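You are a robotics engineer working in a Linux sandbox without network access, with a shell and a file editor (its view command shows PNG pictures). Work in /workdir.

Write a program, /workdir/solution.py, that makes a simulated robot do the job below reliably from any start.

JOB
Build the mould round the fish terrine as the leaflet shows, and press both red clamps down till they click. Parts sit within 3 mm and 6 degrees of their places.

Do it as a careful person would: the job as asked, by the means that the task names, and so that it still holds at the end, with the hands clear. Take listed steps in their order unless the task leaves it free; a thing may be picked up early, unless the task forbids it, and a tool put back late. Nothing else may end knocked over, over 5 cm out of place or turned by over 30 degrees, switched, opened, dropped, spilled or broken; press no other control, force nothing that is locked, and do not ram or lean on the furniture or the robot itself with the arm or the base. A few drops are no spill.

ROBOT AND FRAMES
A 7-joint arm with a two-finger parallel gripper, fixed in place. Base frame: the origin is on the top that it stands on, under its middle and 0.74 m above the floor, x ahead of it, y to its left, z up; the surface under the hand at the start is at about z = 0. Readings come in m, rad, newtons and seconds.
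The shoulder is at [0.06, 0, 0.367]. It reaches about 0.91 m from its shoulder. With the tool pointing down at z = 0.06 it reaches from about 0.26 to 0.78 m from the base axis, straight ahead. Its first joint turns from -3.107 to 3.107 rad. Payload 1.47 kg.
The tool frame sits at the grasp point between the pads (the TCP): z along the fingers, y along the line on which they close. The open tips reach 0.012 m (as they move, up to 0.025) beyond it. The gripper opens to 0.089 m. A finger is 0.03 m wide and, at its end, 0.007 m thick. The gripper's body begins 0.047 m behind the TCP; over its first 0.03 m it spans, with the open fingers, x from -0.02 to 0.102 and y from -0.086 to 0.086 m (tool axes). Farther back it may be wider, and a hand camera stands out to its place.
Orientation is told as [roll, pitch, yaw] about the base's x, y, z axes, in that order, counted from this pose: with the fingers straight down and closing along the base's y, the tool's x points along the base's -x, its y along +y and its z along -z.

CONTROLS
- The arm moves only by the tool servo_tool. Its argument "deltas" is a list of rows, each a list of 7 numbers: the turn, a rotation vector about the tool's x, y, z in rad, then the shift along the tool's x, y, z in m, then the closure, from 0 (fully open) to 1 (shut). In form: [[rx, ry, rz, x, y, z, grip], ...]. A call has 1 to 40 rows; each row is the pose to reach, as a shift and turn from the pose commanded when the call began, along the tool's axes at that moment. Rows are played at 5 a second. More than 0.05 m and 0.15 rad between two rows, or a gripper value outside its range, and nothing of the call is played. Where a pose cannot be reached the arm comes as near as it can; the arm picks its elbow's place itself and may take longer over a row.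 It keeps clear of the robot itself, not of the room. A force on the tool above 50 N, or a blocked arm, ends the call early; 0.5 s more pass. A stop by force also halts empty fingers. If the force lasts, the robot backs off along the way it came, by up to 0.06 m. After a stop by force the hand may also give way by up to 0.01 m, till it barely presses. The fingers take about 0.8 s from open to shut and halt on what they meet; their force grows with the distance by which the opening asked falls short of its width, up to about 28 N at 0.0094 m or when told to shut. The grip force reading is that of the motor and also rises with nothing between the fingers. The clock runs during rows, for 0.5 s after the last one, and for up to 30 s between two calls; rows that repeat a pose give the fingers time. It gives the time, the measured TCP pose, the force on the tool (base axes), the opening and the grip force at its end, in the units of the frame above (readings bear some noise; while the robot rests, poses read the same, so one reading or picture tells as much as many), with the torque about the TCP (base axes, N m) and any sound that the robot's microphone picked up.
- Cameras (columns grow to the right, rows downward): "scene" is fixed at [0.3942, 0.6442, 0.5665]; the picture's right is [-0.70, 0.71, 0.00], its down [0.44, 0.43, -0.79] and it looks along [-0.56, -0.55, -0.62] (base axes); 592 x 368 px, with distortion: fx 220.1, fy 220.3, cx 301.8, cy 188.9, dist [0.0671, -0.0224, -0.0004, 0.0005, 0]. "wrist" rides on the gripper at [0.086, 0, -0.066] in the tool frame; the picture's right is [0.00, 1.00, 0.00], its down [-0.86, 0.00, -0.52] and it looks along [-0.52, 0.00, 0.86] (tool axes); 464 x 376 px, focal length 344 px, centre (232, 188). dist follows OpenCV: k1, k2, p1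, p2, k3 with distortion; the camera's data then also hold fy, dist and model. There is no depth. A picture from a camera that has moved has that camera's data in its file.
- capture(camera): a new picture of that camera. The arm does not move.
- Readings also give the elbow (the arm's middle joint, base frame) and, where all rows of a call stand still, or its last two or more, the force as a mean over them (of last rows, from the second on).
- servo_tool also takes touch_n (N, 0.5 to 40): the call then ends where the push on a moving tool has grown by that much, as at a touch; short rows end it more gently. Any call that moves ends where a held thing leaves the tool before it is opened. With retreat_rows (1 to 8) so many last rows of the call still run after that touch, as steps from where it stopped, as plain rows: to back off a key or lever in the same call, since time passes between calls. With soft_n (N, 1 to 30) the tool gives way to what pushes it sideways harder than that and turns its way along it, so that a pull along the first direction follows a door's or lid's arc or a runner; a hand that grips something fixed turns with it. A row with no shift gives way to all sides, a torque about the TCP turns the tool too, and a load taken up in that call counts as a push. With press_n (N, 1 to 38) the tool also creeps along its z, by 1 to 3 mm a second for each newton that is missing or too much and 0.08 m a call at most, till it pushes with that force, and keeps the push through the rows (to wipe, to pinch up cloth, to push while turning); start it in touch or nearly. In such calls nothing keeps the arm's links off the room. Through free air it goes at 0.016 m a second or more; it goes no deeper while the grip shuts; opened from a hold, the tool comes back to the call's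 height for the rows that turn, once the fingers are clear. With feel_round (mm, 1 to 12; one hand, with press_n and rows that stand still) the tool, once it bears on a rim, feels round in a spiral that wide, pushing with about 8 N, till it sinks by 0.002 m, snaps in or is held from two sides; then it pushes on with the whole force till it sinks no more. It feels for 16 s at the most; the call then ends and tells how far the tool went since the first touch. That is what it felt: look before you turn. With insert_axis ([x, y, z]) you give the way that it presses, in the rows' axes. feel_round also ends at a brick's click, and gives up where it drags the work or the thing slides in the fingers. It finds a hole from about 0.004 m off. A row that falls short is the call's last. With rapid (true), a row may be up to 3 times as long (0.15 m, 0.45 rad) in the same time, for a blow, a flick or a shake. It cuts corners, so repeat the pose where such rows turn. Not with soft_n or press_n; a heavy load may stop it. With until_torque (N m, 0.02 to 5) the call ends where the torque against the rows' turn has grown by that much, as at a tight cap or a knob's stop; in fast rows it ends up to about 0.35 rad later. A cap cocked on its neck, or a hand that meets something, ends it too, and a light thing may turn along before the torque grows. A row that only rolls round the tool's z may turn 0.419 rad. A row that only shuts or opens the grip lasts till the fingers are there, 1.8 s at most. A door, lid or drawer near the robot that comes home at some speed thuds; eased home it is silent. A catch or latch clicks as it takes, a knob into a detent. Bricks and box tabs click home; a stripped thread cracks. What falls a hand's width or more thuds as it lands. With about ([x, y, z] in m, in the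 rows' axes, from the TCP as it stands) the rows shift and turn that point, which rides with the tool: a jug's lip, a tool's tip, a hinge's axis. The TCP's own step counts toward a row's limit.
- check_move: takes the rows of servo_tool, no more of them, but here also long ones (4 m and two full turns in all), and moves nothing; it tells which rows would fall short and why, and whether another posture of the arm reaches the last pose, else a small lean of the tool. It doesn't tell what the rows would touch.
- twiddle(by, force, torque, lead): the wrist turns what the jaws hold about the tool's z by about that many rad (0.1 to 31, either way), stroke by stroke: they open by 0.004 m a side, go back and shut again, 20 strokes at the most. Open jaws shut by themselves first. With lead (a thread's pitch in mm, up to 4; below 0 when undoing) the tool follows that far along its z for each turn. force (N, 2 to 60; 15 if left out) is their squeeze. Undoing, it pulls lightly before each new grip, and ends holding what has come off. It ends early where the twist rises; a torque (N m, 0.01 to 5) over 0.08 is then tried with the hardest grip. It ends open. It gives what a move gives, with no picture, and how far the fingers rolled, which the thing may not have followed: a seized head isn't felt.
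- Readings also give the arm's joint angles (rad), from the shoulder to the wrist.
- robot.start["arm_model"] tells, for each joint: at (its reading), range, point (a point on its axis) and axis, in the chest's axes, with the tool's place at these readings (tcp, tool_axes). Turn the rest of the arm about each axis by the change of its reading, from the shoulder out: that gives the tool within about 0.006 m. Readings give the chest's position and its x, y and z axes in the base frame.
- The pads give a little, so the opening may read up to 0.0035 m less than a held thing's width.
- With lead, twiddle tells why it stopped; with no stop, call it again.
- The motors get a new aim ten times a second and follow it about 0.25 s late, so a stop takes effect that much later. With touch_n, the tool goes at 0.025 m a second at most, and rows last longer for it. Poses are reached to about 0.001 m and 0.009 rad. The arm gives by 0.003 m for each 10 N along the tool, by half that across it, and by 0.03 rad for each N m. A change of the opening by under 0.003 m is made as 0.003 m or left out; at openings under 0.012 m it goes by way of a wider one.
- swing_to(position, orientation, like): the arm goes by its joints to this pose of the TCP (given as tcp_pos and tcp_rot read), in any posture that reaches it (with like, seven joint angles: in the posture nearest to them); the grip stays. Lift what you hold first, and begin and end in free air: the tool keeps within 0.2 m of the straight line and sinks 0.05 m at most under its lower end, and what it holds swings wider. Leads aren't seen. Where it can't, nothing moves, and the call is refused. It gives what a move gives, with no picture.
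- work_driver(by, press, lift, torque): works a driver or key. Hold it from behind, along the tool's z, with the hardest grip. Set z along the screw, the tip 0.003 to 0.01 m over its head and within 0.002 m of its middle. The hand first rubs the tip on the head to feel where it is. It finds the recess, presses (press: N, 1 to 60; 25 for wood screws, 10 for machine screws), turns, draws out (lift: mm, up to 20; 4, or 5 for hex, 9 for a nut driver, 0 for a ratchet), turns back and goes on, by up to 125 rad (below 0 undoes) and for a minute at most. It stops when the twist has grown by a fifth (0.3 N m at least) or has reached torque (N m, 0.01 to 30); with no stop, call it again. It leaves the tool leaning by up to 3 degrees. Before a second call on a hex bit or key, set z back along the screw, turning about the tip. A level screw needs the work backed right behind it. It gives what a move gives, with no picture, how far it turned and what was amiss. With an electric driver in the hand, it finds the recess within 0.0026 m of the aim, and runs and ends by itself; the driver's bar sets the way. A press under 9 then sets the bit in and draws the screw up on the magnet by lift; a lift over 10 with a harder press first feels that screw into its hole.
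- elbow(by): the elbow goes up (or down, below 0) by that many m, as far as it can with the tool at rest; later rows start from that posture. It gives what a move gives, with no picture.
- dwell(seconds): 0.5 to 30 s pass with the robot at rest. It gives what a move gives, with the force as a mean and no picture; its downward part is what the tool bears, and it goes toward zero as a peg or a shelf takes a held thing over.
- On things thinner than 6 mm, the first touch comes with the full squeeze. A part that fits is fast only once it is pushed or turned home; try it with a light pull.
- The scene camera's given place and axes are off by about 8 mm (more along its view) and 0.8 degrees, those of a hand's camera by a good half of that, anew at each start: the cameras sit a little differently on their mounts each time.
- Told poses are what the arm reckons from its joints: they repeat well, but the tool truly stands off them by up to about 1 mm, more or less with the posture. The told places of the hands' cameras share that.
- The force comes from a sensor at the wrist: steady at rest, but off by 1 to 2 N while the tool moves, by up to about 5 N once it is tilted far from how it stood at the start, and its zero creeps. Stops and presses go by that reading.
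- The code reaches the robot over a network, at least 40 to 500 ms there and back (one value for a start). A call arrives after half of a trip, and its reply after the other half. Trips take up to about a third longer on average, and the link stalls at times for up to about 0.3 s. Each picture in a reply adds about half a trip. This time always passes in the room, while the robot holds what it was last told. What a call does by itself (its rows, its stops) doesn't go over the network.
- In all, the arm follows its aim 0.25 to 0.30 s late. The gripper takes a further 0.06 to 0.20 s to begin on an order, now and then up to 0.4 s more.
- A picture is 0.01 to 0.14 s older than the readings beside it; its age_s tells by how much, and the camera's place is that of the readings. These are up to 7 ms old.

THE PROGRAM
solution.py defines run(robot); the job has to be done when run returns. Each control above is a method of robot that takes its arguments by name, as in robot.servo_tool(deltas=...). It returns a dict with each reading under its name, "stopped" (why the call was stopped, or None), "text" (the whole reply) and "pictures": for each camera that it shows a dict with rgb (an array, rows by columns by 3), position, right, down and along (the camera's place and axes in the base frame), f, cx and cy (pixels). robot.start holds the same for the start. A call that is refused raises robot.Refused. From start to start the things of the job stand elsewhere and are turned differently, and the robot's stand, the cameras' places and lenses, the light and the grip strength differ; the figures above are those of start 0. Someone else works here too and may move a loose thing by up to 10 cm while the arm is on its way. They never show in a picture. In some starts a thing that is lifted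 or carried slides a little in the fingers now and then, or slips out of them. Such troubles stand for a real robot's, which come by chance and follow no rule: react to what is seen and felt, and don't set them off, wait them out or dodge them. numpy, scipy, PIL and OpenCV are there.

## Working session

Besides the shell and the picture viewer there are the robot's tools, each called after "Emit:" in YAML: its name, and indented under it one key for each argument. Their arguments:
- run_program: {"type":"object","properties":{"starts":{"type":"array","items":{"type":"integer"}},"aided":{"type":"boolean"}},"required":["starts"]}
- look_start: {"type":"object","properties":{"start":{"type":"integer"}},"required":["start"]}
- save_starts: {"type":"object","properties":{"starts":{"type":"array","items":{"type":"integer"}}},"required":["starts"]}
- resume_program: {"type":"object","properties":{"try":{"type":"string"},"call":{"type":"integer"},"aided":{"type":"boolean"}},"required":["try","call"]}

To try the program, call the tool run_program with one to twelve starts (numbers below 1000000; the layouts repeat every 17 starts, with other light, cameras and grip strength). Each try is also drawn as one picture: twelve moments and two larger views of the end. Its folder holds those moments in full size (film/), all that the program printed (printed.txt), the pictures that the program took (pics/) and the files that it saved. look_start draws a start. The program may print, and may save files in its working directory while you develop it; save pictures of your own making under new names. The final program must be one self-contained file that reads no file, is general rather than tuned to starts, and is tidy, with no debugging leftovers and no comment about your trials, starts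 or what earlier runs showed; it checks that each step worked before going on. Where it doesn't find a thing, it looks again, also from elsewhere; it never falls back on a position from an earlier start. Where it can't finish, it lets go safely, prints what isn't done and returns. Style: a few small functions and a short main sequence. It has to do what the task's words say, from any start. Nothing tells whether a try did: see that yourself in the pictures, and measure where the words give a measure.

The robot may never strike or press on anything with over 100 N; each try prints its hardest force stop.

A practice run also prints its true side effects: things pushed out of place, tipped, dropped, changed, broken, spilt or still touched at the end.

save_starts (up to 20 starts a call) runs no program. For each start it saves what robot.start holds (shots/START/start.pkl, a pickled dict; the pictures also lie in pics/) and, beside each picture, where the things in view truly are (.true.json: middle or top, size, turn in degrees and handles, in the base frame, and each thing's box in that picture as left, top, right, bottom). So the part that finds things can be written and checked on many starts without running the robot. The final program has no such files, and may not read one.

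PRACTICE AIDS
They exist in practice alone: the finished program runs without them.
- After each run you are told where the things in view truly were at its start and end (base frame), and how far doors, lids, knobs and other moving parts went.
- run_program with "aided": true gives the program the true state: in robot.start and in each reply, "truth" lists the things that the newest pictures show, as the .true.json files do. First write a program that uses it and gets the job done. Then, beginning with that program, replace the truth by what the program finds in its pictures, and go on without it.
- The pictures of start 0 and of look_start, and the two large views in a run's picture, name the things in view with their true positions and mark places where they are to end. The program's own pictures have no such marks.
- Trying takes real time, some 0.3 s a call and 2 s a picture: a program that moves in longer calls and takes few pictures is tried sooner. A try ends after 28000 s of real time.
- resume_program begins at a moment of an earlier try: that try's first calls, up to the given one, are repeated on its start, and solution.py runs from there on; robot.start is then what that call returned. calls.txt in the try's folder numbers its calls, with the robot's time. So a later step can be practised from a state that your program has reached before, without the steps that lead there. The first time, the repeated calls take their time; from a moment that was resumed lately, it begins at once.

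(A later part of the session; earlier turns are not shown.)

```bash
cd /workdir; ls; ls runs | tail -20; cat dev/p3_job.py
```

```text
dev
pics
runs
shots
solution.py
start0
tools_montage.py
v
036_start22
036_start25
036_start27
036_start28
036_start29
036_start30
036_start31
036_start32
036_start33
037_start1
037_start10
037_start12
037_start16
037_start7
037_start8
038_start10
038_start12
038_start16
038_start7
038_start8


# ---------------------------------------------------------------- the parts and how to hold them

REST = 0.004                                            # floor of the tray and of the drainer
CARRY = 0.135                                           # underside of a part on its way
ALOFT = 0.3                                             # the empty hand on its way
CLAMP_TOP = 0.111                                       # a clamp standing in its sockets, before the click
MOST_ROLL = 0.8                                         # of the hand, taking a part that leans
CROSSWISE, REVERSED = turn(z=np.pi / 2), turn(z=np.pi)
LEDGE = shift(0, 0.072, REST)                           # the outer holders, in the drainer's frame
HOLDERS = np.array([(side * x, row + y, 0.02) for side, x, row, y
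                    in product((-1, 1), (0.036, 0.05, 0.064), (-0.072, 0, 0.072), (-0.007, 0.007))])


@dataclass
class Grip:
    tips: np.ndarray            # between the finger tips, in the part's frame: z toward the hand, y across
    width: float                # what lies between the pads
    wide: float                 # opening with which the fingers come in round it
    squeeze: float = 0.0        # opening asked for to hold it
    stance: str = "standing"    # of the part that it is for; else "leaning" or "lying"

    def grasp(self, flip=0.0, lean=0.0):
        """The tool's pose in the part's frame, leaning about the middle of the pads' touch."""
        return (self.tips @ shift(z=0.01) @ turn(z=flip) @ turn(y=lean)
                @ DOWN @ shift(z=0.01 - tip_reach(self.width)))

    def room(self, tool):
        """Boxes round the hand and round the fingers, open and shut."""
        return [(tool @ shift(0.04, 0, -0.135), np.array([0.16, 0.18, 0.2])),
                *finger_covers(tool, self.wide), *finger_covers(tool, self.width)]

    def above(self, floor, tool):
        """The tool's pose, raised until the fingers keep clear of a floor."""
        reach = max(abs(tool[2, :3]) @ (0.015, gap / 2 + 0.007, tip_reach(gap)) for gap in (self.wide, self.width))
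        return at_height(tool, max(tool[2, 3], floor + reach))


@dataclass
class Part:
    shape: Shape
    seats: list                 # its places, in the base's frame
    grip: Grip
    clear: float                # height over its seat down to which nothing is in its way
    play: float                 # how far from its seat it may end
    touch: float = 3.0          # force at which lowering it stops
    lead_in: float = 0.004      # from this far above its goal it finds its seat by itself
    slack: tuple = ()           # how it can slide in the fingers (three shifts, three turns)
    span: float = 0.0           # lying flat, it is taken across so much of its height
    floor: float = 0.0          # in the mould, the finger tips stay above this
    leans: tuple = (4, 4)       # what it costs to lean the hand back, and forward so that it sees less of the part


PARTS = [
    Part(TERRINE, [shift(z=0.026)], Grip(shift(z=0.016), width=0.053, wide=0.066, squeeze=0.0503),
         clear=0.025, play=0.0018, lead_in=0.006, slack=(0.015, 0.001, 0.035, 0, 0.5, 0)),
    Part(LONG_PLATE, [shift(0, y, 0.016) for y in (0.0313, -0.0313)],
         Grip(shift(z=0.046), width=0.004, wide=0.03), clear=0.078, play=0.002, span=0.066, floor=0.0775),
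    Part(END_PLATE, [shift(x, 0, 0.016) @ CROSSWISE for x in (0.084, -0.084)],
         Grip(shift(z=0.042), width=0.004, wide=0.03),
         clear=0.085, play=0.003, touch=5, lead_in=0.008, span=0.066, floor=0.0775),
    Part(BOARD, [shift(z=0.076)], Grip(shift(z=0.016) @ CROSSWISE, width=0.024, wide=0.045),
         clear=0.025, play=0.0025, slack=(0.001, 0.0005, 0.008, 0.1, 0, 0.15), leans=(8, 8)),
    Part(CLAMP, [shift(x, 0, 0.018) @ CROSSWISE for x in (0.05, -0.05)],
         Grip(shift(z=0.072), width=0.014, wide=0.04), clear=0.03, play=0.003, touch=8, lead_in=0.007,
         slack=(0, 0.001, 0.022, 0, 0, 0), span=0.022, floor=0.0915, leans=(4, 14)),
]


class Mishap(Trouble):
    """A part was missed or has left the fingers; it can be looked for and taken again."""


def eased(pose):
    """The pose, drawn toward the distance from the shoulder at which the arm moves freely."""
    out = pose[:2, 3] - (0.06, 0)
    return shift(*out / norm(out) * np.clip(np.clip(norm(out), 0.3, 0.6) - norm(out), -0.12, 0.12)) @ pose


def level(pose):
    return shift(*pose[:3, 3]) @ turn(z=heading(pose))


def roll_of(pose):
    return np.arctan2(pose[2, 1], pose[2, 2])


def facing(pose, like):
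    """The same pose of a symmetric part, turned end for end if that is nearer to the other."""
    return pose if pose[:3, 0] @ like[:3, 0] > 0 else pose @ REVERSED


def squared(shape, grip, pose):
    """The pose to which the closing fingers bring a part that rocks on its feet or leans far over."""
    roll = roll_of(pose)
    if grip.stance == "leaning":
        return shape.moved(pose, turn(x=min(0, MOST_ROLL - roll)))
    return pose @ turn(x=-roll) if abs(roll) < 0.15 else pose


def caution(pose):
    """Options for moving near a part: by touch, where it has fallen among other things."""
    return {} if abs(roll_of(pose)) < 0.3 else {"touch_n": 10}


def lookouts(tool):
    """Poses on the way to a grasp: one aloft, and two from which the camera sees the part's two sides."""
    tool = tool @ turn(x=-np.arctan(tool[2, 1] / tool[2, 2]))
    place, lean = shift(*tool[:3, 3]), max(0, tool[2, 0])
    return [eased(at_height(tool, ALOFT))] + [
        place @ turn(z=angle) @ inv(place) @ tool @ shift(0.035, -0.2 * angle * lean, -0.115) for angle in (-0.5, 0.5)]


# ---------------------------------------------------------------- the job

class Bench:
    """The arm, and what it knows of the things in front of it."""

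    def __init__(self, robot):
        self.robot, self.arm = robot, Arm(robot)
        self.mount = np.eye(4)
        self.base = self.tray = self.drainer = None
        self.loose, self.built = [], []                 # (shape, pose) and (shape, seat)
        self.snags = []                                 # points at which the fingers met something
        self.pulled = False                             # whether the tray has been drawn back
        self.taken_at = None                            # the tool's pose where it took what it holds

    # looking

    def things(self):
        return self.loose + [(shape, self.base @ seat) for shape, seat in self.built]

    def in_mould(self, pose):
        return all(abs((inv(self.base) @ pose)[:2, 3]) < BASE.half[:2])

    def covers(self, *more):
        return [box for shape, pose in [*self.things(), *more] for box in shape.covers(pose)]

    def look(self):
        picture = self.robot.capture(camera="wrist")["pictures"]["wrist"]
        return View(picture, finger_covers(self.arm.pose, self.arm.reply["opening"])).set_up(self.mount, self.covers())

    def look_down(self, pose, z, angle):
        """Looks from above a place, with the hand turned by an angle from facing away from the arm."""
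        x, y = pose[:2, 3]
        self.arm.swing(shift(x, y, z) @ turn(z=np.arctan2(y, x - 0.06) + np.pi + angle) @ DOWN)
        return self.look()

    def look_round(self, pose):
        self.rise()
        return [self.look_down(eased(pose), 0.37, angle) for angle in np.linspace(-2.6, 2.6, 6)]

    def seek(self, shape, near, radius, views=None, height=REST, fallen=False):
        """Finds a thing in these views, else looks round for it, also from other places."""
        for angle, wider in ((0, 1), (0.4, 1.6), (-0.4, 1.6)):
            views = views or self.look_round(turn(z=angle) @ near)
            views = [view.set_up(self.mount, self.covers()) for view in views]
            trials = [(guesses(views, shape, near, wider * radius, [shift(z=height)]), LEVEL, shape.sure if fallen else 0.25)]
            if fallen:
                trials.append((guesses(views, shape, near, wider * radius, tumbled(shape)), FALLEN, shape.sure))
            pose, views = find(views, shape, *trials), None
            if pose is not None:
                return pose
        raise Trouble(f"the {shape.name} is not to be seen")

    def calibrate(self):
        """Finds the base and, by it, the camera's true place on its mount; gives views round the base."""
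        views = self.look_round(self.arm.pose)
        self.base = self.seek(BARE_BASE, self.arm.pose, 0.55, views, height=0)
        around = self.look_round(self.base)
        self.base = self.seek(BARE_BASE, self.base, 0.12, around, height=0)
        views += around + [self.look_down(eased(turn(z=angle / 10) @ self.base), 0.23, angle)
                           for angle in (1.6, 0.8, 0, -0.8, -1.6)]
        for _ in range(4):
            views = [view.set_up(self.mount) for view in views]
            self.base, change = refine(views, BARE_BASE, self.base, 2 * LEVEL, [0.006] * 3 + [0.01] * 3)
            self.mount = self.mount @ change
        return around

    def survey(self):
        """Finds the base and the loose parts."""
        views = self.calibrate()
        for shape in (TERRINE, BOARD, CLAMP, CLAMP):
            self.loose.append((shape, self.seek(shape, self.base, 0.5, views)))
        self.tray = self.seek(TRAY, self.loose[1][1], 0.06, views, height=0)
        drainer = self.seek(DRAINER, self.base, 0.5, views, height=0)
        views = self.look_round(drainer)
        for shape in (END_PLATE, END_PLATE, LONG_PLATE, LONG_PLATE):
            self.loose.append((shape, self.seek(shape, drainer, 0.11, views)))
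        side = sum((inv(drainer) @ pose)[1, 3] for _, pose in self.loose[-2:])
        self.drainer = drainer if side > 0 else drainer @ REVERSED

    def track_racks(self):
        """Measures the tray and the drainer anew."""
        self.tray = self.seek(TRAY, self.tray, 0.12, height=0)
        self.drainer = facing(self.seek(DRAINER, self.drainer, 0.12, height=0), self.drainer)

    def track_base(self, views, *more):
        """Measures the base anew, as far as it shows past the parts."""
        views = [view.set_up(self.mount, self.covers(*more)) for view in views]
        if sum(len(view.match(BASE, self.base, 2)[0]) for view in views) > 30:
            pose, rating = fit(views, BASE, [self.base], LEVEL / 3)
            if rating < 0.3:
                raise Mishap("the base is not where it was")
            self.base = pose

    def locate_base(self):
        """Looks round at the base; if it has been moved, finds it by what lies uppermost on it."""
        views = self.look_round(self.base)
        try:
            self.track_base(views)
        except Mishap:
            built, self.built = self.built, []
            shape, seat = [(BARE_BASE, shift()), *(thing for thing in built if thing[0] in (TERRINE, BOARD))][-1]
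            self.base = facing(self.seek(shape, self.base, 0.15, views, seat[2, 3]) @ inv(seat), self.base)
            self.built = built

    def examine(self, shape, guess, tool, height):
        """Measures a part from both sides; gives its pose (None if it isn't there) and the views."""
        views = []
        for lookout in lookouts(tool)[1:]:
            self.arm.move(lookout, **caution(guess))
            if not views:
                self.arm.jaws(FULL_OPENING)
            views.append(self.look())
        nearby = scatter(shape, guess[None], ASKEW * (5, 5, 1, 1, 1, 3), 5000)
        return find(views, shape, ([at_height(level(guess), height)], LEVEL / 2, 0.33), ([guess], ASKEW / 2, 0.33),
                    (nearby, ASKEW, shape.sure + 0.06)), views

    def in_hand(self, view, part, grasp):
        """The pose of the part that the fingers hold."""
        meant, slack = self.arm.pose @ inv(grasp), np.array(part.slack)
        if not part.slack:
            return meant
        slack[3] += np.clip(400 * (self.arm.reply["opening"] - part.grip.width - 0.0002), 0, 0.6)    # corner to corner
        slid = scatter(part.shape, meant[None], slack, 6000)
        slid = slid[(slid @ part.shape.head)[:, 2, 3] < (meant @ part.shape.head)[2, 3] + 0.003]
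        pose = find([view.set_up(self.mount)], part.shape,
                    ([meant], np.minimum(slack, ASKEW / 10), 0.25), (slid, slack / 6, 0.25))
        return meant if pose is None else pose

    # planning

    def crowding(self, boxes):
        """How many points of other things lie in these boxes."""
        things = [*self.things(), (BARE_BASE, self.base), (TRAY, self.tray), (DRAINER, self.drainer)]
        points = np.vstack([apply(pose, shape.edges[:, :3]) for shape, pose in things]
                           + [apply(self.drainer, HOLDERS)] + self.snags)
        return sum((abs(apply(inv(pose), points)) < size / 2 + 0.001).all(1).sum() for pose, size in boxes)

    def propped(self, shape):
        """Where a part lies with its top raised on the drainer's holders, for a finger to get under it."""
        return self.drainer @ LEDGE @ shift(0, -0.009, 0.019 + shape.half[1]) @ turn(x=1.36) @ inv(shape.head)

    def grip_for(self, part, pose):
        """The grip that suits the way a part stands, leans or lies, where the fingers have most room."""
        roll, top = abs(roll_of(pose)), part.shape.half[2]
        if roll < 0.3 and not self.snags or not part.span:
            return part.grip
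        leaning = Grip(shift(z=top - 0.016), part.grip.width, part.grip.width + 0.016, stance="leaning")
        if norm((pose - self.propped(part.shape))[:3, 3]) < 0.02 and (pose @ part.shape.head)[2, 3] > 0.019:
            return leaning
        lying = Grip(shift(0, -0.005, top - part.span / 2) @ turn(x=-np.pi / 2), part.span, part.span + 0.01, stance="lying")
        kinds = [part.grip] if roll < 0.3 else [leaning] if roll < 0.7 else [leaning, lying] if roll < 1.1 else [lying]
        grips = [replace(grip, tips=shift(x=along * part.shape.half[0]) @ grip.tips)
                 for along in (0, 0.3, -0.3, 0.6, -0.6) for grip in kinds]
        return min(grips, key=lambda grip: self.crowding(grip.room(squared(part.shape, grip, pose) @ grip.grasp())))

    def ways(self, part, grip, pose, goals):
        """Ways to hold a part and move it to a goal, the easiest for the arm first: (joints, grasp, goal)."""
        ways, lifted = [], at_height(pose, CARRY)
        for flip, lean, goal in product((0, np.pi), (0, -0.15, 0.15, -0.3, 0.3), goals):
            grasp = grip.grasp(flip, lean)
            if len(goals) == 1 or norm(offset(level(pose), goal)[3:]) < 2.4:
                path = [p @ grasp for p in (lifted, pose, lifted, eased(lifted), at_height(goal, CARRY), goal)]
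                joints, cost = self.arm.model.plan(lookouts(pose @ grasp) + path, self.arm.joints)
< truncated 32 characters >ip.stance == "lying" else part.leans[lean > 0]) * abs(lean)
                cost += min(3, self.crowding(grip.room(pose @ grasp)))
                ways.append((cost, joints, grasp, goal))
        return [way[1:] for way in sorted(ways, key=lambda way: way[0])]

    def easiest(self, tools):
        """Which of these poses the hand best comes down to, and the joints to begin with."""
        plans = [self.arm.model.plan([eased(at_height(tool, ALOFT)), tool], self.arm.joints) for tool in tools]
        best = np.argmin([cost for _, cost in plans])
        return tools[best], plans[best][0]

    # moving

    def rise(self):
        """Lifts the empty hand clear of everything."""
        if self.arm.aim[2, 3] < 0.17:
            self.arm.move(at_height(self.arm.aim, 0.17))
        if self.arm.aim[2, 3] < ALOFT - 0.01:
            self.arm.move(eased(at_height(self.arm.aim, ALOFT)))

    def pull_tray(self, terrine, tool):
        """Draws the tray away from the robot's stand until the hand has room at the terrine."""
        tray = self.seek(TRAY, self.tray, 0.12, height=0)
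        tray = tray if (inv(tray) @ terrine)[1, 3] < 0 else tray @ REVERSED
        need = next((d for d in np.arange(0.005, 0.04, 0.005) if self.arm.reaches(shift(*d * tray[:3, 1]) @ tool)), 0.04)
        pull = shift(*(need + 0.004) * tray[:3, 1])
        side = np.sign((inv(tray) @ self.base)[0, 3])
        rim, joints = self.easiest([tray @ shift(0.123 * side, 0.03, 0.007 + tip_reach(0)) @ turn(z=angle) @ DOWN
                                    for angle in (np.pi / 2, -np.pi / 2)])
        self.arm.jaws(0.024)
        if not (self.arm.swing(eased(at_height(rim, ALOFT)), joints) and self.arm.move(shift(z=0.12) @ rim)
                and self.arm.move(shift(z=0.02) @ rim) and self.arm.move(rim, touch_n=5)):
            raise Mishap("the tray's rim is out of reach")
        if self.arm.jaws(0) > 0.001:
            self.arm.move(pull @ rim, speed=0.02)
            self.loose = [(shape, pose if shape in (LONG_PLATE, END_PLATE) else pull @ pose) for shape, pose in self.loose]
        self.arm.jaws(0.02)
        return pull @ terrine

    def reach_for(self, part, pose, ways):
        """Swings above a part for the first way that leaves the hand room, gripping higher if need be."""
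        for up in np.arange(0, part.shape.half[2] - part.grip.tips[2, 3] - 0.014, 0.005):
            for joints, grasp, goal in ways[:6]:
                tool = shift(z=up) @ pose @ grasp
                if self.arm.reaches(tool) and self.arm.swing(lookouts(tool)[0], joints):
                    return inv(pose) @ tool, goal
        raise Trouble(f"the {part.shape.name} is out of reach")

    def approach(self, part, guess, seat):
        """Brings the open hand up to a part; gives the part's pose, the grip, the grasp and where it is to go."""
        shape, tracked = part.shape, False
        for _ in range(6):
            self.rise()
            self.arm.jaws(part.grip.wide)
            guess = guess if roll_of(guess) > -0.3 else guess @ REVERSED
            if roll_of(guess) > 0.3 and not tracked:
                self.track_racks()
                tracked = True
            grip = self.grip_for(part, guess)
            held = squared(shape, grip, guess)
            goals = [self.propped(shape)] if grip.stance == "lying" else [self.base @ seat, self.base @ seat @ REVERSED]
            ways = self.ways(part, grip, held, goals)
            if shape is TERRINE and not self.pulled and not self.arm.reaches(held @ ways[0][1]):
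                self.pulled, guess = True, self.pull_tray(guess, held @ ways[0][1])
                continue
            grasp, goal = self.reach_for(part, held, ways)
            pose, views = self.examine(shape, guess, held @ grasp, seat[2, 3] if self.in_mould(guess) else REST)
            if pose is None:
                guess = self.seek(shape, guess, 0.2, fallen=True)
                continue
            step, guess = offset(guess, pose), pose
            if norm(step[:3]) < 0.02 and norm(step[3:]) < 0.3:
                self.arm.jaws(grip.wide)
                for back in (0.1, 0.05):
                    self.arm.move(squared(shape, grip, pose) @ grasp @ shift(z=-back), **caution(pose))
                views.append(self.look())
                if fit(views[-1:], shape, [pose], LEVEL / 6)[1] > 0.12:
                    give = LEVEL if grip.stance == "standing" else ASKEW
                    return refine(views, shape, pose, give / 3)[0], grip, grasp, goal
        raise Trouble(f"the {shape.name} does not stay where it was seen")

    def carry(self, part, tool, **options):
        """Moves with a part in the fingers; False if something ended the move early."""
        arrived = self.arm.move(tool, **options)
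        if self.arm.reply["opening"] < part.grip.squeeze + 0.001 or "left the tool" in str(self.arm.reply["stopped"]):
            self.taken_at = None
            raise Mishap(f"the {part.shape.name} slipped out")
        return arrived

    def drag(self, part, pose, tool):
        """Slides a part that lies flat toward more room, with the closed finger tips on it."""
        space = np.array([2 * part.shape.half[0] + 0.01, 0.08, part.shape.half[2] + 0.05])
        steps = [shift(0.03 * np.cos(a), 0.03 * np.sin(a)) for a in np.arange(8) * np.pi / 4]
        step = min(steps, key=lambda step: self.crowding([(step @ pose @ part.shape.middle, space)]))
        self.arm.jaws(0)
        self.arm.move(tool @ shift(z=-0.035))
        self.arm.move(tool, touch_n=2)
        self.arm.move(step @ self.arm.aim, speed=0.02, press_n=2)
        return step @ pose

    def pick(self, part, found, grip, grasp):
        """Takes a part and lifts it straight up; gives the grasp as it came about."""
        pose = squared(part.shape, grip, found)
        floor = {"standing": part.floor * self.in_mould(pose), "leaning": 0.008, "lying": 0}[grip.stance]
        tool = grip.above(floor, pose @ grasp)
        if not self.arm.move(tool, touch_n=4):
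            if norm((self.arm.pose - tool)[:3, 3]) > 0.005:
                self.snags += [box[:3, 3] for box, _ in finger_covers(self.arm.pose, grip.wide)[:2]]
                self.arm.move(tool @ shift(z=-0.06))
                raise Mishap(f"the fingers met something at the {part.shape.name}")
            tool = self.arm.pose @ shift(z=-0.001)
            self.arm.move(tool)
        opening = self.arm.jaws(grip.squeeze)
        if opening < grip.squeeze + 0.001 or not -0.0035 < opening - grip.width < 0.01:
            raise Mishap(f"the fingers missed the {part.shape.name}")
        self.taken_at, grasp = tool, grasp @ shift(*offset(pose @ grasp, tool)[:3] * (1, 0, 1))
        if grip.stance == "leaning":                    # it rises about its lower edge
            pose = found @ turn(x=roll_of(pose) - roll_of(found))
            self.taken_at = pose @ grasp
            self.carry(part, self.taken_at, speed=0.04)
        self.carry(part, at_height(pose, CARRY) @ grasp, speed=0.06)
        self.carry(part, eased(at_height(pose, CARRY)) @ grasp)
        return grasp

    def haul(self, part, goal, grasp):
        """Brings the held part above its goal: straight, or by the joints where the arm can't follow that way."""
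        tool = at_height(goal, CARRY) @ grasp
        if not self.carry(part, tool):
            aloft = eased(at_height(tool, ALOFT + 0.05))
            self.carry(part, eased(at_height(self.arm.aim, ALOFT + 0.05)))
            self.arm.swing(aloft, self.arm.model.plan([aloft, tool, goal @ grasp], self.arm.joints)[0])
            self.carry(part, tool)
            if norm((self.arm.pose - tool)[:3, 3]) > 0.03:
                raise Trouble(f"the place for the {part.shape.name} is out of reach")

    def park(self, part, goal, grasp):
        """Lays a part that lay flat on the drainer's holders."""
        self.haul(part, goal, grasp)
        self.carry(part, shift(z=0.035) @ goal @ grasp)
        self.carry(part, shift(z=-0.003) @ goal @ grasp, touch_n=3)
        self.release()
        return goal

    def align(self, part, seat, grasp):
        """Measures the held part and the base; gives the tool's goal and how far the part hangs below it."""
        view, middle = self.look(), part.shape.middle
        meant, held = self.arm.pose @ inv(grasp), self.in_hand(view, part, grasp)
        self.track_base([view], (part.shape, held))
        slide = offset(meant @ middle, held @ middle)
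        swing = slide[4] - np.clip(slide[4], -0.1, 0.1)
        slide[4] -= swing
        return self.base @ seat @ middle @ inv(nudge(slide)) @ inv(middle) @ grasp, abs(swing) * part.shape.half[0]

    def put(self, part, seat, grasp):
        """Lowers the held part into its seat by touch and lets go; tries a little aside if it is blocked."""
        self.haul(part, self.base @ seat, grasp)
        if part.shape is TERRINE:                       # from straight above, it hides the base
            sides = [self.arm.aim @ shift(y=y) for y in (-0.07, 0.07)]
            self.carry(part, min(sides, key=lambda tool: abs(norm(tool[:2, 3]) - 0.45)))
        goal, droop = self.align(part, seat, grasp)
        self.carry(part, at_height(goal, self.arm.aim[2, 3]))
        for x, y in ((0, 0), (0, 0), (0, 1), (0, -1), (1, 0), (-1, 0)):
            self.carry(part, shift(z=part.clear + droop) @ goal)
            goal, droop = self.align(part, seat, grasp)
            goal = shift(*(self.base @ seat)[:3, :3] @ (0.002 * x, 0.0015 * y, 0)) @ goal
            self.carry(part, shift(z=part.clear + droop) @ goal)
            self.carry(part, part.grip.above(part.floor, shift(z=-0.004) @ goal), touch_n=part.touch)
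            if self.arm.pose[2, 3] < part.grip.above(part.floor, goal)[2, 3] + droop + part.lead_in:
                return self.release()
        raise Mishap(f"the {part.shape.name} did not go in")

    def release(self):
        self.taken_at = None
        self.arm.jaws(self.arm.reply["opening"] + 0.012)
        self.arm.move(self.arm.aim @ shift(z=-0.06))

    def put_back(self):
        """Sets whatever the hand holds down where it was taken."""
        if self.taken_at is not None:
            above = shift(z=CARRY) @ self.taken_at
            self.arm.move(at_height(self.arm.aim, above[2, 3]))
            self.arm.move(above)
            self.arm.move(self.taken_at, touch_n=3)
            self.release()

    def seated(self, part, seat, grasp):
        """Looks at a part just set down; gives its pose and whether it sits in its place."""
        shape = part.shape
        pose, views = self.examine(shape, self.base @ seat, self.base @ seat @ grasp, seat[2, 3])
        if pose is None:
            return self.base @ seat, False
        self.track_base(views, (shape, pose))
        miss = abs(offset(self.base @ seat @ shape.middle, pose @ shape.middle))
        aside = np.hypot(miss[0], miss[1] + miss[5] * shape.half[0] / 4)
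        return pose, aside < part.play and miss[2] < 0.003 and max(miss[3:]) < 0.08

    def choose(self, shape):
        """Takes a part off the list of the loose ones: one in the mould first, then one that stands, the outer one first."""
        ranks = [(self.in_mould(pose), pose[2, 2] > 0.9, -norm((pose - self.drainer @ LEDGE)[:2, 3]), k)
                 for k, (other, pose) in enumerate(self.loose) if other is shape]
        return self.loose.pop(max(ranks)[-1])[1]

    def advance(self, part, seat, may_drag):
        """Takes a loose part one stage on toward its seat; gives its pose if it isn't there yet."""
        pose, grip, grasp, goal = self.approach(part, self.choose(part.shape), seat)
        if grip.stance == "lying":
            if may_drag and self.crowding(grip.room(pose @ grasp)):
                return self.drag(part, pose, pose @ shift(x=-grip.tips[0, 3]) @ grasp)
            return self.park(part, goal, self.pick(part, pose, grip, grasp))
        seat, grasp = facing(seat, inv(self.base) @ goal), self.pick(part, pose, grip, grasp)
        self.put(part, seat, grasp)
        pose, sits = self.seated(part, seat, grasp)
        if not sits:
            return pose
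        self.built.append((part.shape, seat))
        return None

    def install(self, part, seat):
        """Brings a loose part to its seat, anew after a slip or if it ends out of place."""
        self.snags = []
        for attempt in range(14):
            try:
                pose = self.advance(part, seat, may_drag=attempt % 3 < 2)
            except Mishap as mishap:
                print(f"{mishap}; trying again")
                self.put_back()
                self.arm.jaws(min(FULL_OPENING, max(self.arm.reply["opening"] + 0.01, part.grip.wide)))
                near = self.arm.pose
                self.locate_base()
                pose = self.seek(part.shape, near, 0.2, fallen=True)
            if pose is None:
                return
            self.loose.append((part.shape, pose))
        raise Trouble(f"the {part.shape.name} does not come to sit in its place")

    def clicked(self, seat):
        return any(abs((inv(self.base @ seat) @ tool)[1, 3]) < 0.015 for tool in self.arm.clicks)

    def press(self, seat):
        """Presses a clamp down with the closed fingers; whether it has clicked."""
        self.locate_base()
        self.arm.jaws(0)
        bar = at_height(self.base @ seat, CLAMP_TOP + tip_reach(0))
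        top, joints = self.easiest([bar @ turn(z=k * np.pi / 2) @ DOWN for k in range(4)])
        if not (self.arm.swing(eased(at_height(top, ALOFT)), joints) and self.arm.move(shift(z=0.05) @ top)
                and self.arm.move(shift(z=0.008) @ top)):
            raise Trouble("a clamp is out of reach for pressing")
        self.arm.move(shift(z=-0.004) @ top, touch_n=3)
        for newtons in (18, 26, 34):
            self.arm.push(newtons)
            if self.clicked(seat):
                break
        self.arm.move(shift(z=0.05) @ top)
        return self.clicked(seat)

    def fasten(self, part, seat):
        """Presses a clamp home; sets it in anew if it doesn't click."""
        for _ in range(3):
            if self.press(seat):
                return
            self.built = [(shape, other) for shape, other in self.built if norm((other - seat)[:3, 3]) > 0.001]
            self.loose.append((part.shape, self.base @ seat))
            self.install(part, seat)
        raise Trouble("a clamp does not click")


def run(robot):
    bench = Bench(robot)
    steps = [(bench.install, part, seat) for part in PARTS for seat in part.seats]
    steps += [(bench.fasten, part, seat) for _, part, seat in steps if part.shape is CLAMP]
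    try:
        bench.survey()
        while steps:
            step, part, seat = steps[0]
            step(part, seat)
            steps.pop(0)
    except (Trouble, robot.Refused) as trouble:
        print(f"Stopped: {trouble}. Not done:", ", ".join(f"{s.__name__} {p.shape.name}" for s, p, _ in steps))
        bench.put_back()
    bench.rise()
```

```bash
cd /workdir; cat dev/p1_arm.py; cat dev/build.sh; cat dev/sum.sh
```

```text
"""Builds the terrine mould: terrine, long plates, end plates, pressing board, clamps."""
from dataclasses import dataclass, replace
from itertools import product

import cv2
import numpy as np
from scipy.spatial.transform import Rotation


class Trouble(Exception):
    """A step did not work."""


# ---------------------------------------------------------------- poses (4 x 4)

def shift(x=0.0, y=0.0, z=0.0):
    pose = np.eye(4)
    pose[:3, 3] = x, y, z
    return pose


def turn(x=0.0, y=0.0, z=0.0):
    pose = np.eye(4)
    pose[:3, :3] = Rotation.from_rotvec([x, y, z]).as_matrix()
    return pose


def nudge(six):
    return shift(*six[:3]) @ turn(*six[3:])


def offset(a, b):
    """Shift and rotation vector from pose a to pose b, along a's axes."""
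    step = inv(a) @ b
    return np.r_[step[:3, 3], Rotation.from_matrix(step[:3, :3]).as_rotvec()]


def apply(pose, points):
    return points @ np.swapaxes(pose[..., :3, :3], -1, -2) + pose[..., None, :3, 3]


def at_height(pose, z):
    return shift(z=z - pose[2, 3]) @ pose


def heading(pose):
    return np.arctan2(pose[1, 0], pose[0, 0])


inv, norm = np.linalg.inv, np.linalg.norm
DOWN = turn(y=np.pi)                                    # fingers straight down
CAMERA_TILT = 0.542                                     # hand camera's axis from the tool's
CAMERA = shift(0.086, 0, -0.066) @ turn(y=-CAMERA_TILT) @ turn(z=np.pi / 2)
FULL_OPENING = 0.089


def tip_reach(opening):
    """How far the finger tips stand beyond the TCP."""
    return np.interp(opening, [0, 0.018, 0.036, 0.053, 0.071, 0.089],
                     [0.0245, 0.0253, 0.0244, 0.0221, 0.0183, 0.0123])


# ---------------------------------------------------------------- the arm

class Kinematics:
    """The arm's model, to choose postures clear of the joints' ends with the elbow up."""

    def __init__(self, start):
        model, chest = start["arm_model"], np.array(start["chest position"])
        self.at, self.range = np.array(model["at"]), np.array(model["range"])
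        self.axes = model["axis"] / norm(model["axis"], axis=1, keepdims=True)
        self.points = np.vstack([model["point"], model["tcp"]]) + chest
        self.tool = np.array(model["tool_axes"]).T
        self.shoulder = self.points[0]

    def forward(self, q):
        """Joint points (the TCP last), joint axes and tool axes for rows of joint angles."""
        rot = np.tile(np.eye(3), (len(q), 1, 1))
        points, axes = [np.tile(self.shoulder, (len(q), 1))], []
        for j, axis in enumerate(self.axes):
            axes.append(rot @ axis)
            rot = rot @ Rotation.from_rotvec(np.outer(q[:, j] - self.at[j], axis)).as_matrix()
            points.append(points[-1] + rot @ (self.points[j + 1] - self.points[j]))
        return np.stack(points, 1), np.stack(axes, 1), rot @ self.tool

    def follow(self, q, pose, rounds):
        """Moves rows of joint angles to the pose by least joint motion; also gives their miss."""
        for _ in range(rounds):
            points, axes, rot = self.forward(q)
            twist = Rotation.from_matrix(pose[:3, :3] @ rot.transpose(0, 2, 1)).as_rotvec()
            miss = np.c_[pose[:3, 3] - points[:, 7], 0.3 * twist]
            jac = np.concatenate([np.cross(axes, points[:, 7:] - points[:, :7]), 0.3 * axes], 2)
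            gram = jac.transpose(0, 2, 1) @ jac + 2e-5 * np.eye(6)
            step = (jac @ np.linalg.solve(gram, miss[..., None]))[..., 0]
            q = q + step / np.maximum(1, 2 * abs(step).max(1, keepdims=True))
        return q, norm(miss, axis=1)

    def strain(self, q):
        """Grows as joints near their ends and as the elbow stands out behind or sideways."""
        room = np.minimum(q - self.range[:, 0], self.range[:, 1] - q)
        room[:, 3] = np.minimum(2.5 * room[:, 3], q[:, 3] - 0.45)
        points = self.forward(q)[0] - self.shoulder
        ahead = points[:, 7, :2] / norm(points[:, 7, :2], axis=1, keepdims=True)
        elbow = points[:, 3, :2]
        astray = norm(elbow - ahead * np.maximum(0, (elbow * ahead).sum(1))[:, None], axis=1)
        return ((np.maximum(0, 0.5 - room) / 0.35) ** 4).sum(1) + (astray / 0.12) ** 4 + astray

    def plan(self, path, near):
        """The best joint angles to begin a path of poses with, and what the path costs."""
        bearing = np.arctan2(*(path[-1][:2, 3] - self.shoulder[:2])[::-1])
        q = np.array([[bearing - a, 0.2, a, 2.2, b, c, d] for a, (b, c), d in product(
            (0, -0.4, 0.4, -0.9, 0.9), ((0, 0.7), (-1.2, 0.3), (1.2, 0.3), (-1.2, -0.2), (1.2, -0.2)),
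            (-2, 0, 2))])
        q, worst = self.follow(q, path[-1], 20)
        q[:, 6] = (q[:, 6] + np.pi) % (2 * np.pi) - np.pi
        cost, travel = self.strain(q), 0
        for a, b in zip(path[::-1], path[-2::-1]):
            for part in (0.25, 0.5, 0.75, 1):
                before, (q, miss) = q, self.follow(q, a @ nudge(part * offset(a, b)), 5)
                cost, worst = np.maximum(cost, self.strain(q)), np.maximum(worst, miss)
                travel = travel + abs(q - before).max(1)
        cost += 1e3 * (worst > 0.001) + 0.3 * travel + 0.1 * abs(q[:, 4]) + 0.02 * abs(q - near).sum(1)
        return q[cost.argmin()], cost.min()


class Arm:
    """Moves the tool and keeps track of the pose last commanded."""

    def __init__(self, robot):
        self.robot, self.model = robot, Kinematics(robot.start)
        self.opening = FULL_OPENING
        self.clicks = []                                # the tool's poses at which a click was heard
        self.note(robot.start)
        self.aim = self.pose

    def note(self, reply):
        self.reply = reply
        rot = np.eye(4)
        rot[:3, :3] = Rotation.from_euler("xyz", reply["tcp_rot"]).as_matrix()
        self.pose = shift(*reply["tcp_pos"]) @ rot @ DOWN
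        self.joints = np.array(reply["joint angles"])
        if "snap" in str(reply.get("heard")):
            self.clicks.append(self.pose)
        return reply

    def row(self, pose):
        six = offset(self.aim, pose)
        return [*map(float, six[3:]), *map(float, six[:3]), float(1 - self.opening / FULL_OPENING)]

    def move(self, pose, speed=0.1, **options):
        """Goes straight to the pose; False if the move ends early or falls short."""
        six = offset(self.aim, pose)
        count = int(np.clip(5 * max(norm(six[:3]) / speed, norm(six[3:]) / 0.4) + 1, 1, 38))
        rows = [self.row(self.aim @ nudge(six * k / count)) for k in range(1, count + 1)]
        stopped = self.note(self.robot.servo_tool(deltas=rows + rows[-1:], **options))["stopped"]
        arrived = not stopped and norm((self.pose - pose)[:3, 3]) < 0.008
        self.aim = pose if arrived and "press_n" not in options else self.pose
        return arrived

    def swing(self, pose, joints=None):
        """Goes by the joints, through free air; False if the arm doesn't get there."""
        if joints is None:
            joints = self.model.plan([pose], self.joints)[0]
        angles = Rotation.from_matrix((pose @ DOWN)[:3, :3]).as_euler("xyz")
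        try:
            reply = self.robot.swing_to(position=pose[:3, 3].tolist(), orientation=angles.tolist(),
                                        like=joints.tolist())
        except self.robot.Refused:
            return False
        stopped = self.note(reply)["stopped"]
        self.aim = self.pose if stopped else pose
        return not stopped

    def reaches(self, pose):
        """Whether the robot's own body leaves room for the hand at this pose."""
        text = self.robot.check_move(deltas=[self.row(pose)])["text"]
        return "fall short" not in text or "another posture" in text

    def jaws(self, opening):
        self.opening = opening
        return self.note(self.robot.servo_tool(deltas=[self.row(self.aim)] * 4))["opening"]

    def push(self, newtons):
        self.note(self.robot.servo_tool(deltas=[self.row(self.aim)] * 10, press_n=newtons))
        self.aim = self.pose

cd /workdir; cat dev/p1_arm.py dev/p2_eye.py dev/p3_job.py > solution.py
[ "$1" = final ] || cat dev/dbg.py >> solution.py
python -c "import solution"
# anomalies in the logs of a run
for d in /workdir/runs/$1_*; do echo "== $(basename $d) $(tail -1 $d/log.txt | cut -d' ' -f1) touches $(grep -c "move .*touch_n" $d/log.txt) snaps $(grep -c "push.*snap" $d/log.txt)"; grep -E "PRINT|!!|PROPPED|PULLED|move False (\{\}|\{'speed)" $d/log.txt | cut -c1-${2:-150}; done
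```

```bash
cd /workdir; grep -n -E "push|PRINT|snap|touch_n" runs/038_start16/log.txt | cut -c1-230 | tail -50; cat dev/dbg.py | head -80
```

```text
86:[53|347s]   move False {'touch_n': 3} [ 0.0001 -0.0001  0.0042] 0.0038 row 8: the force on the tool changed by None
100:[68|454s]   move True {'touch_n': 4} [-0.0001  0.0003 -0.0001] 0.0294  None
109:[70|475s]   move True {'touch_n': 3.0} [-0.0001 -0.0002 -0.0001] 0.0038  None
123:[75|523s]   move True {'touch_n': 4} [-0.0007 -0.0002 -0.0002] 0.0294  None
132:[77|544s]   move True {'touch_n': 3.0} [-0.0008 -0.0002  0.0001] 0.0038  None
146:[82|589s]   move True {'touch_n': 4} [-0.0004  0.0004  0.0005] 0.0294  None
152:[83|598s] PRINT the base is not where it was; trying again
153:[83|610s]   move True {'touch_n': 3} [-0.0001  0.      0.0003] 0.0038  None
167:[98|698s]   move True {'touch_n': 4} [-0.0004 -0.0002  0.0001] 0.0304  None
176:[100|717s]   move True {'touch_n': 5} [-0.0001 -0.     -0.0001] 0.0038  None
188:[105|759s]   move True {'touch_n': 4} [-0.0004  0.0005  0.0001] 0.0304  None
197:[107|779s]   move True {'touch_n': 5} [0.0001 0.0002 0.0001] 0.0038  None
207:[112|824s]   move True {'touch_n': 4} [0.0004 0.0001 0.0002] 0.0451  None
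218:[114|843s]   move False {'touch_n': 3.0} [-0.0002  0.0003  0.0049] 0.0237 row 3: the force on the tool changed by None
230:[119|886s]   move True {'touch_n': 4} [-0.0003  0.     -0.    ] 0.0397  None
237:[120|898s] PRINT the base is not where it was; trying again
238:[120|911s]   move False {'touch_n': 3} [0.0003 0.0002 0.0032] 0.0141 row 8: the force on the tool changed by None
251:[135|994s]   move True {'touch_n': 4} [-0.     -0.0001  0.0002] 0.0397  None
262:[137|1015s]   move True {'touch_n': 8} [ 0.      0.0004 -0.0003] 0.0141  None
273:[142|1058s]   move True {'touch_n': 4} [-0.0003 -0.0004  0.0006] 0.0397  None
284:[144|1077s]   move True {'touch_n': 8} [-0.0003 -0.0002  0.0002] 0.0141  None
294:[152|1122s]   move False {'touch_n': 3} [0.0002 0.0001 0.0033] 0.0 row 2: the force on the tool changed by None
295:[152|1124s]   push 18 0.1099 None
296:[152|1127s]   push 26 0.1098 None
297:[152|1130s]   push 34 0.1097 None
303:[155|1161s]   move True {'touch_n': 4} [-0.0005 -0.0001 -0.0001] 0.0397  None
314:[157|1177s]   move True {'touch_n': 8} [-0.0002  0.0004 -0.0001] 0.0141  None
324:[165|1221s]   move False {'touch_n': 3} [ 0.0004 -0.0002  0.0031] 0.0 row 2: the force on the tool changed by None
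325:[165|1224s]   push 18 0.1098 None
326:[165|1227s]   push 26 0.1096 None
327:[165|1230s]   push 34 0.1088 snap
333:[171|1263s]   move False {'touch_n': 3} [ 0.0001 -0.0005  0.0031] 0.0 row 2: the force on the tool changed by None
334:[171|1266s]   push 18 0.1099 None
335:[171|1269s]   push 26 0.1098 None
336:[171|1272s]   push 34 0.1098 None
344:[174|1305s]   move True {'touch_n': 4} [0.0002 0.0001 0.0002] 0.04  None
355:[176|1321s]   move True {'touch_n': 8} [-0.0002  0.0001  0.0002] 0.0141  None
365:[184|1366s]   move False {'touch_n': 3} [ 0.0004 -0.0001  0.003 ] 0.0 row 2: the force on the tool changed by None
366:[184|1368s]   push 18 0.1098 None
367:[184|1371s]   push 26 0.1097 None
368:[184|1374s]   push 34 0.1097 None
376:[187|1408s]   move True {'touch_n': 4} [0.0002 0.0002 0.0001] 0.04  None
387:[189|1424s]   move True {'touch_n': 8} [-0.      0.0003  0.0003] 0.0141  None
397:[197|1468s]   move False {'touch_n': 3} [0.0002 0.0002 0.0031] 0.0 row 2: the force on the tool changed by None
398:[197|1471s]   push 18 0.1098 None
399:[197|1474s]   push 26 0.1098 None
400:[197|1476s]   push 34 0.1097 None
408:[200|1510s]   move True {'touch_n': 4} [ 0.0003 -0.0002  0.0003] 0.04  None
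419:[202|1525s]   move False {'touch_n': 8} [0.0003 0.0004 0.0032] 0.0141 row 3: the force on the tool changed by None
427:[204|1538s] PRINT Stopped: a clamp does not click. Not done: fasten clamp


# ---- dev hooks
import pickle, builtins, time
np.set_printoptions(precision=4, suppress=True, linewidth=170)
NAMES = {"mould base": "mould base", "terrine": "fish terrine", "long plate": "long side plate", "end plate": "end plate",
         "pressing board": "pressing board", "clamp": "bridge clamp", "tray": "terrine tray", "drainer": "plate drainer"}
LOG, STATE = [], dict(n=0, tag="survey", truth=[], bench=None, calls=0)
def log(*a):
    LOG.append(f"[{STATE['n']}|{STATE['bench'].arm.reply['t']:.0f}s] " + " ".join(map(str, a)))
    open("log.txt", "w").write("\n".join(LOG) + "\n")
def print(*a):
    log("PRINT", *a); builtins.print(*a)
def vs_truth(shape, pose):
    ts = [t for t in STATE["truth"] if t["name"] == NAMES[shape.name] and "size" in t]
    if pose is None or not ts: return None
    c = apply(pose, np.array([[0, 0, (ts[0]["size"][2]) / 2]]))[0]
    t = min(ts, key=lambda t: norm(t["centre"] - c))
    return f"""err {(1e3 * pose[:3, :3].T @ (c - t["centre"])).round(1)} {(np.degrees(heading(pose)) - t["yaw"] - 90 * (shape is CLAMP) + 90) % 180 - 90:.1f} tilt {np.degrees(np.arccos(min(1, pose[2, 2]))):.1f}/{t["tilt"]}"""
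def wrap(cls, name, after=None, before=None):
    f = getattr(cls, name)
    def g(self, *a, **k):
        if before: before(self, *a, **k)
        r = f(self, *a, **k)
        if after: after(r, self, *a, **k)
        return r
    setattr(cls, name, g)
def look(self):
    o = self.robot.capture(camera="wrist"); STATE["n"] += 1
    STATE["truth"] = o.get("truth") or []
    pickle.dump(dict(pic=o["pictures"]["wrist"], truth=STATE["truth"], tool=self.arm.pose, opening=self.arm.reply["opening"], mount=self.mount, base=self.base,
                     things=[(s.name, p) for s, p in self.things()]), open(f"{STATE['n']:02d}_{STATE['tag']}.pkl", "wb"))
    return View(o["pictures"]["wrist"], finger_covers(self.arm.pose, self.arm.reply["opening"])).set_up(self.mount, self.covers())
Bench.look = look
_fit = fit
def fit(views, shape, poses, give):
    r = _fit(views, shape, poses, give); log("    fit", shape.name, len(views), round(r[1], 2), r[0][:3, 3], round(heading(r[0]), 3), round(np.arccos(min(1, r[0][2, 2])), 3)); return r
tag = lambda t: (lambda self, part, *a, **k: STATE.update(tag=part.shape.name.split()[0].replace("pressing", "board") + "_" + t))
wrap(Bench, "__init__", lambda r, self, *a: STATE.update(bench=self))
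wrap(Bench, "survey", lambda r, self: log("mount", offset(np.eye(4), self.mount), "base", self.base[:2, 3], round(heading(self.base), 3)))
wrap(Bench, "approach", lambda r, self, part, *a: log("approach", part.shape.name, vs_truth(part.shape, r[0]), r[1].stance, r[1].tips[:3, 3], "tool z", (r[0] @ r[2])[:3, 2].round(2), self.arm.joints.round(1)), tag("find"))
wrap(Bench, "pick", lambda r, self, part, *a: log("picked", self.arm.reply["opening"], self.arm.reply["contact_force"]))
wrap(Bench, "park", lambda r, self, part, *a: log("PROPPED", part.shape.name))
wrap(Bench, "seek", lambda r, self, shape, *a, **k: log("seek", shape.name, vs_truth(shape, r)))
wrap(Arm, "jaws", lambda r, self, o: o == 0 and log("  shut", r, self.reply["contact_force"]))
wrap(Bench, "put", lambda r, self, part, *a: log("put"), tag("put"))
wrap(Bench, "in_hand", lambda r, self, v, part, grasp: log("  in hand", offset(self.arm.pose @ inv(grasp), r), vs_truth(part.shape, r)))
wrap(Bench, "track_base", lambda r, self, *a: log("  base", vs_truth(BASE, self.base)))
wrap(Bench, "seated", lambda r, self, part, seat, g: log("SEATED" if r[1] else "!! NOT SEATED", part.shape.name, offset(self.base @ seat, r[0]), vs_truth(part.shape, r[0])), tag("check"))
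wrap(Bench, "locate_base", lambda r, self: log("located base", vs_truth(BASE, self.base)))
wrap(Bench, "pull_tray", lambda r, self, t, *a: log("PULLED", r[:2, 3] - t[:2, 3]))
wrap(Arm, "move", lambda r, self, pose, **k: (not r or "touch_n" in k or "press_n" in k) and log("  move", r, k, (self.pose[:3, 3] - pose[:3, 3]), self.reply["opening"], str(self.reply["stopped"])[11:50], self.reply.get("heard")))
wrap(Arm, "swing", lambda r, self, pose, *a: r or log("  !! swing failed", pose[:3, 3]))
wrap(Arm, "push", lambda r, self, n: log("  push", n, round(self.pose[2, 3] - 0.0245, 4), self.reply.get('heard')))
_plan = Kinematics.plan
_ways = Bench.ways
def ways(self, *a):
    costs = []
    Kinematics.plan = lambda *b: (lambda r: (costs.append(r[1]), r)[1])(_plan(*b))
    t = time.process_time(); r = _ways(self, *a); Kinematics.plan = _plan
    log("  ways", np.sort(costs)[:3].round(1), round(time.process_time() - t, 1)); return r
Bench.ways = ways
wrap(Bench, "drag", lambda r, self, part, pose, tool: log("!! DRAGGED", (r - pose)[:2, 3]))
_note = Arm.note
def note(self, reply):
    if STATE["bench"] and "above 50" in str(reply.get("stopped")): log("!! FORCE", reply["stopped"][:80])
    return _note(self, reply)
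Arm.note = note
```

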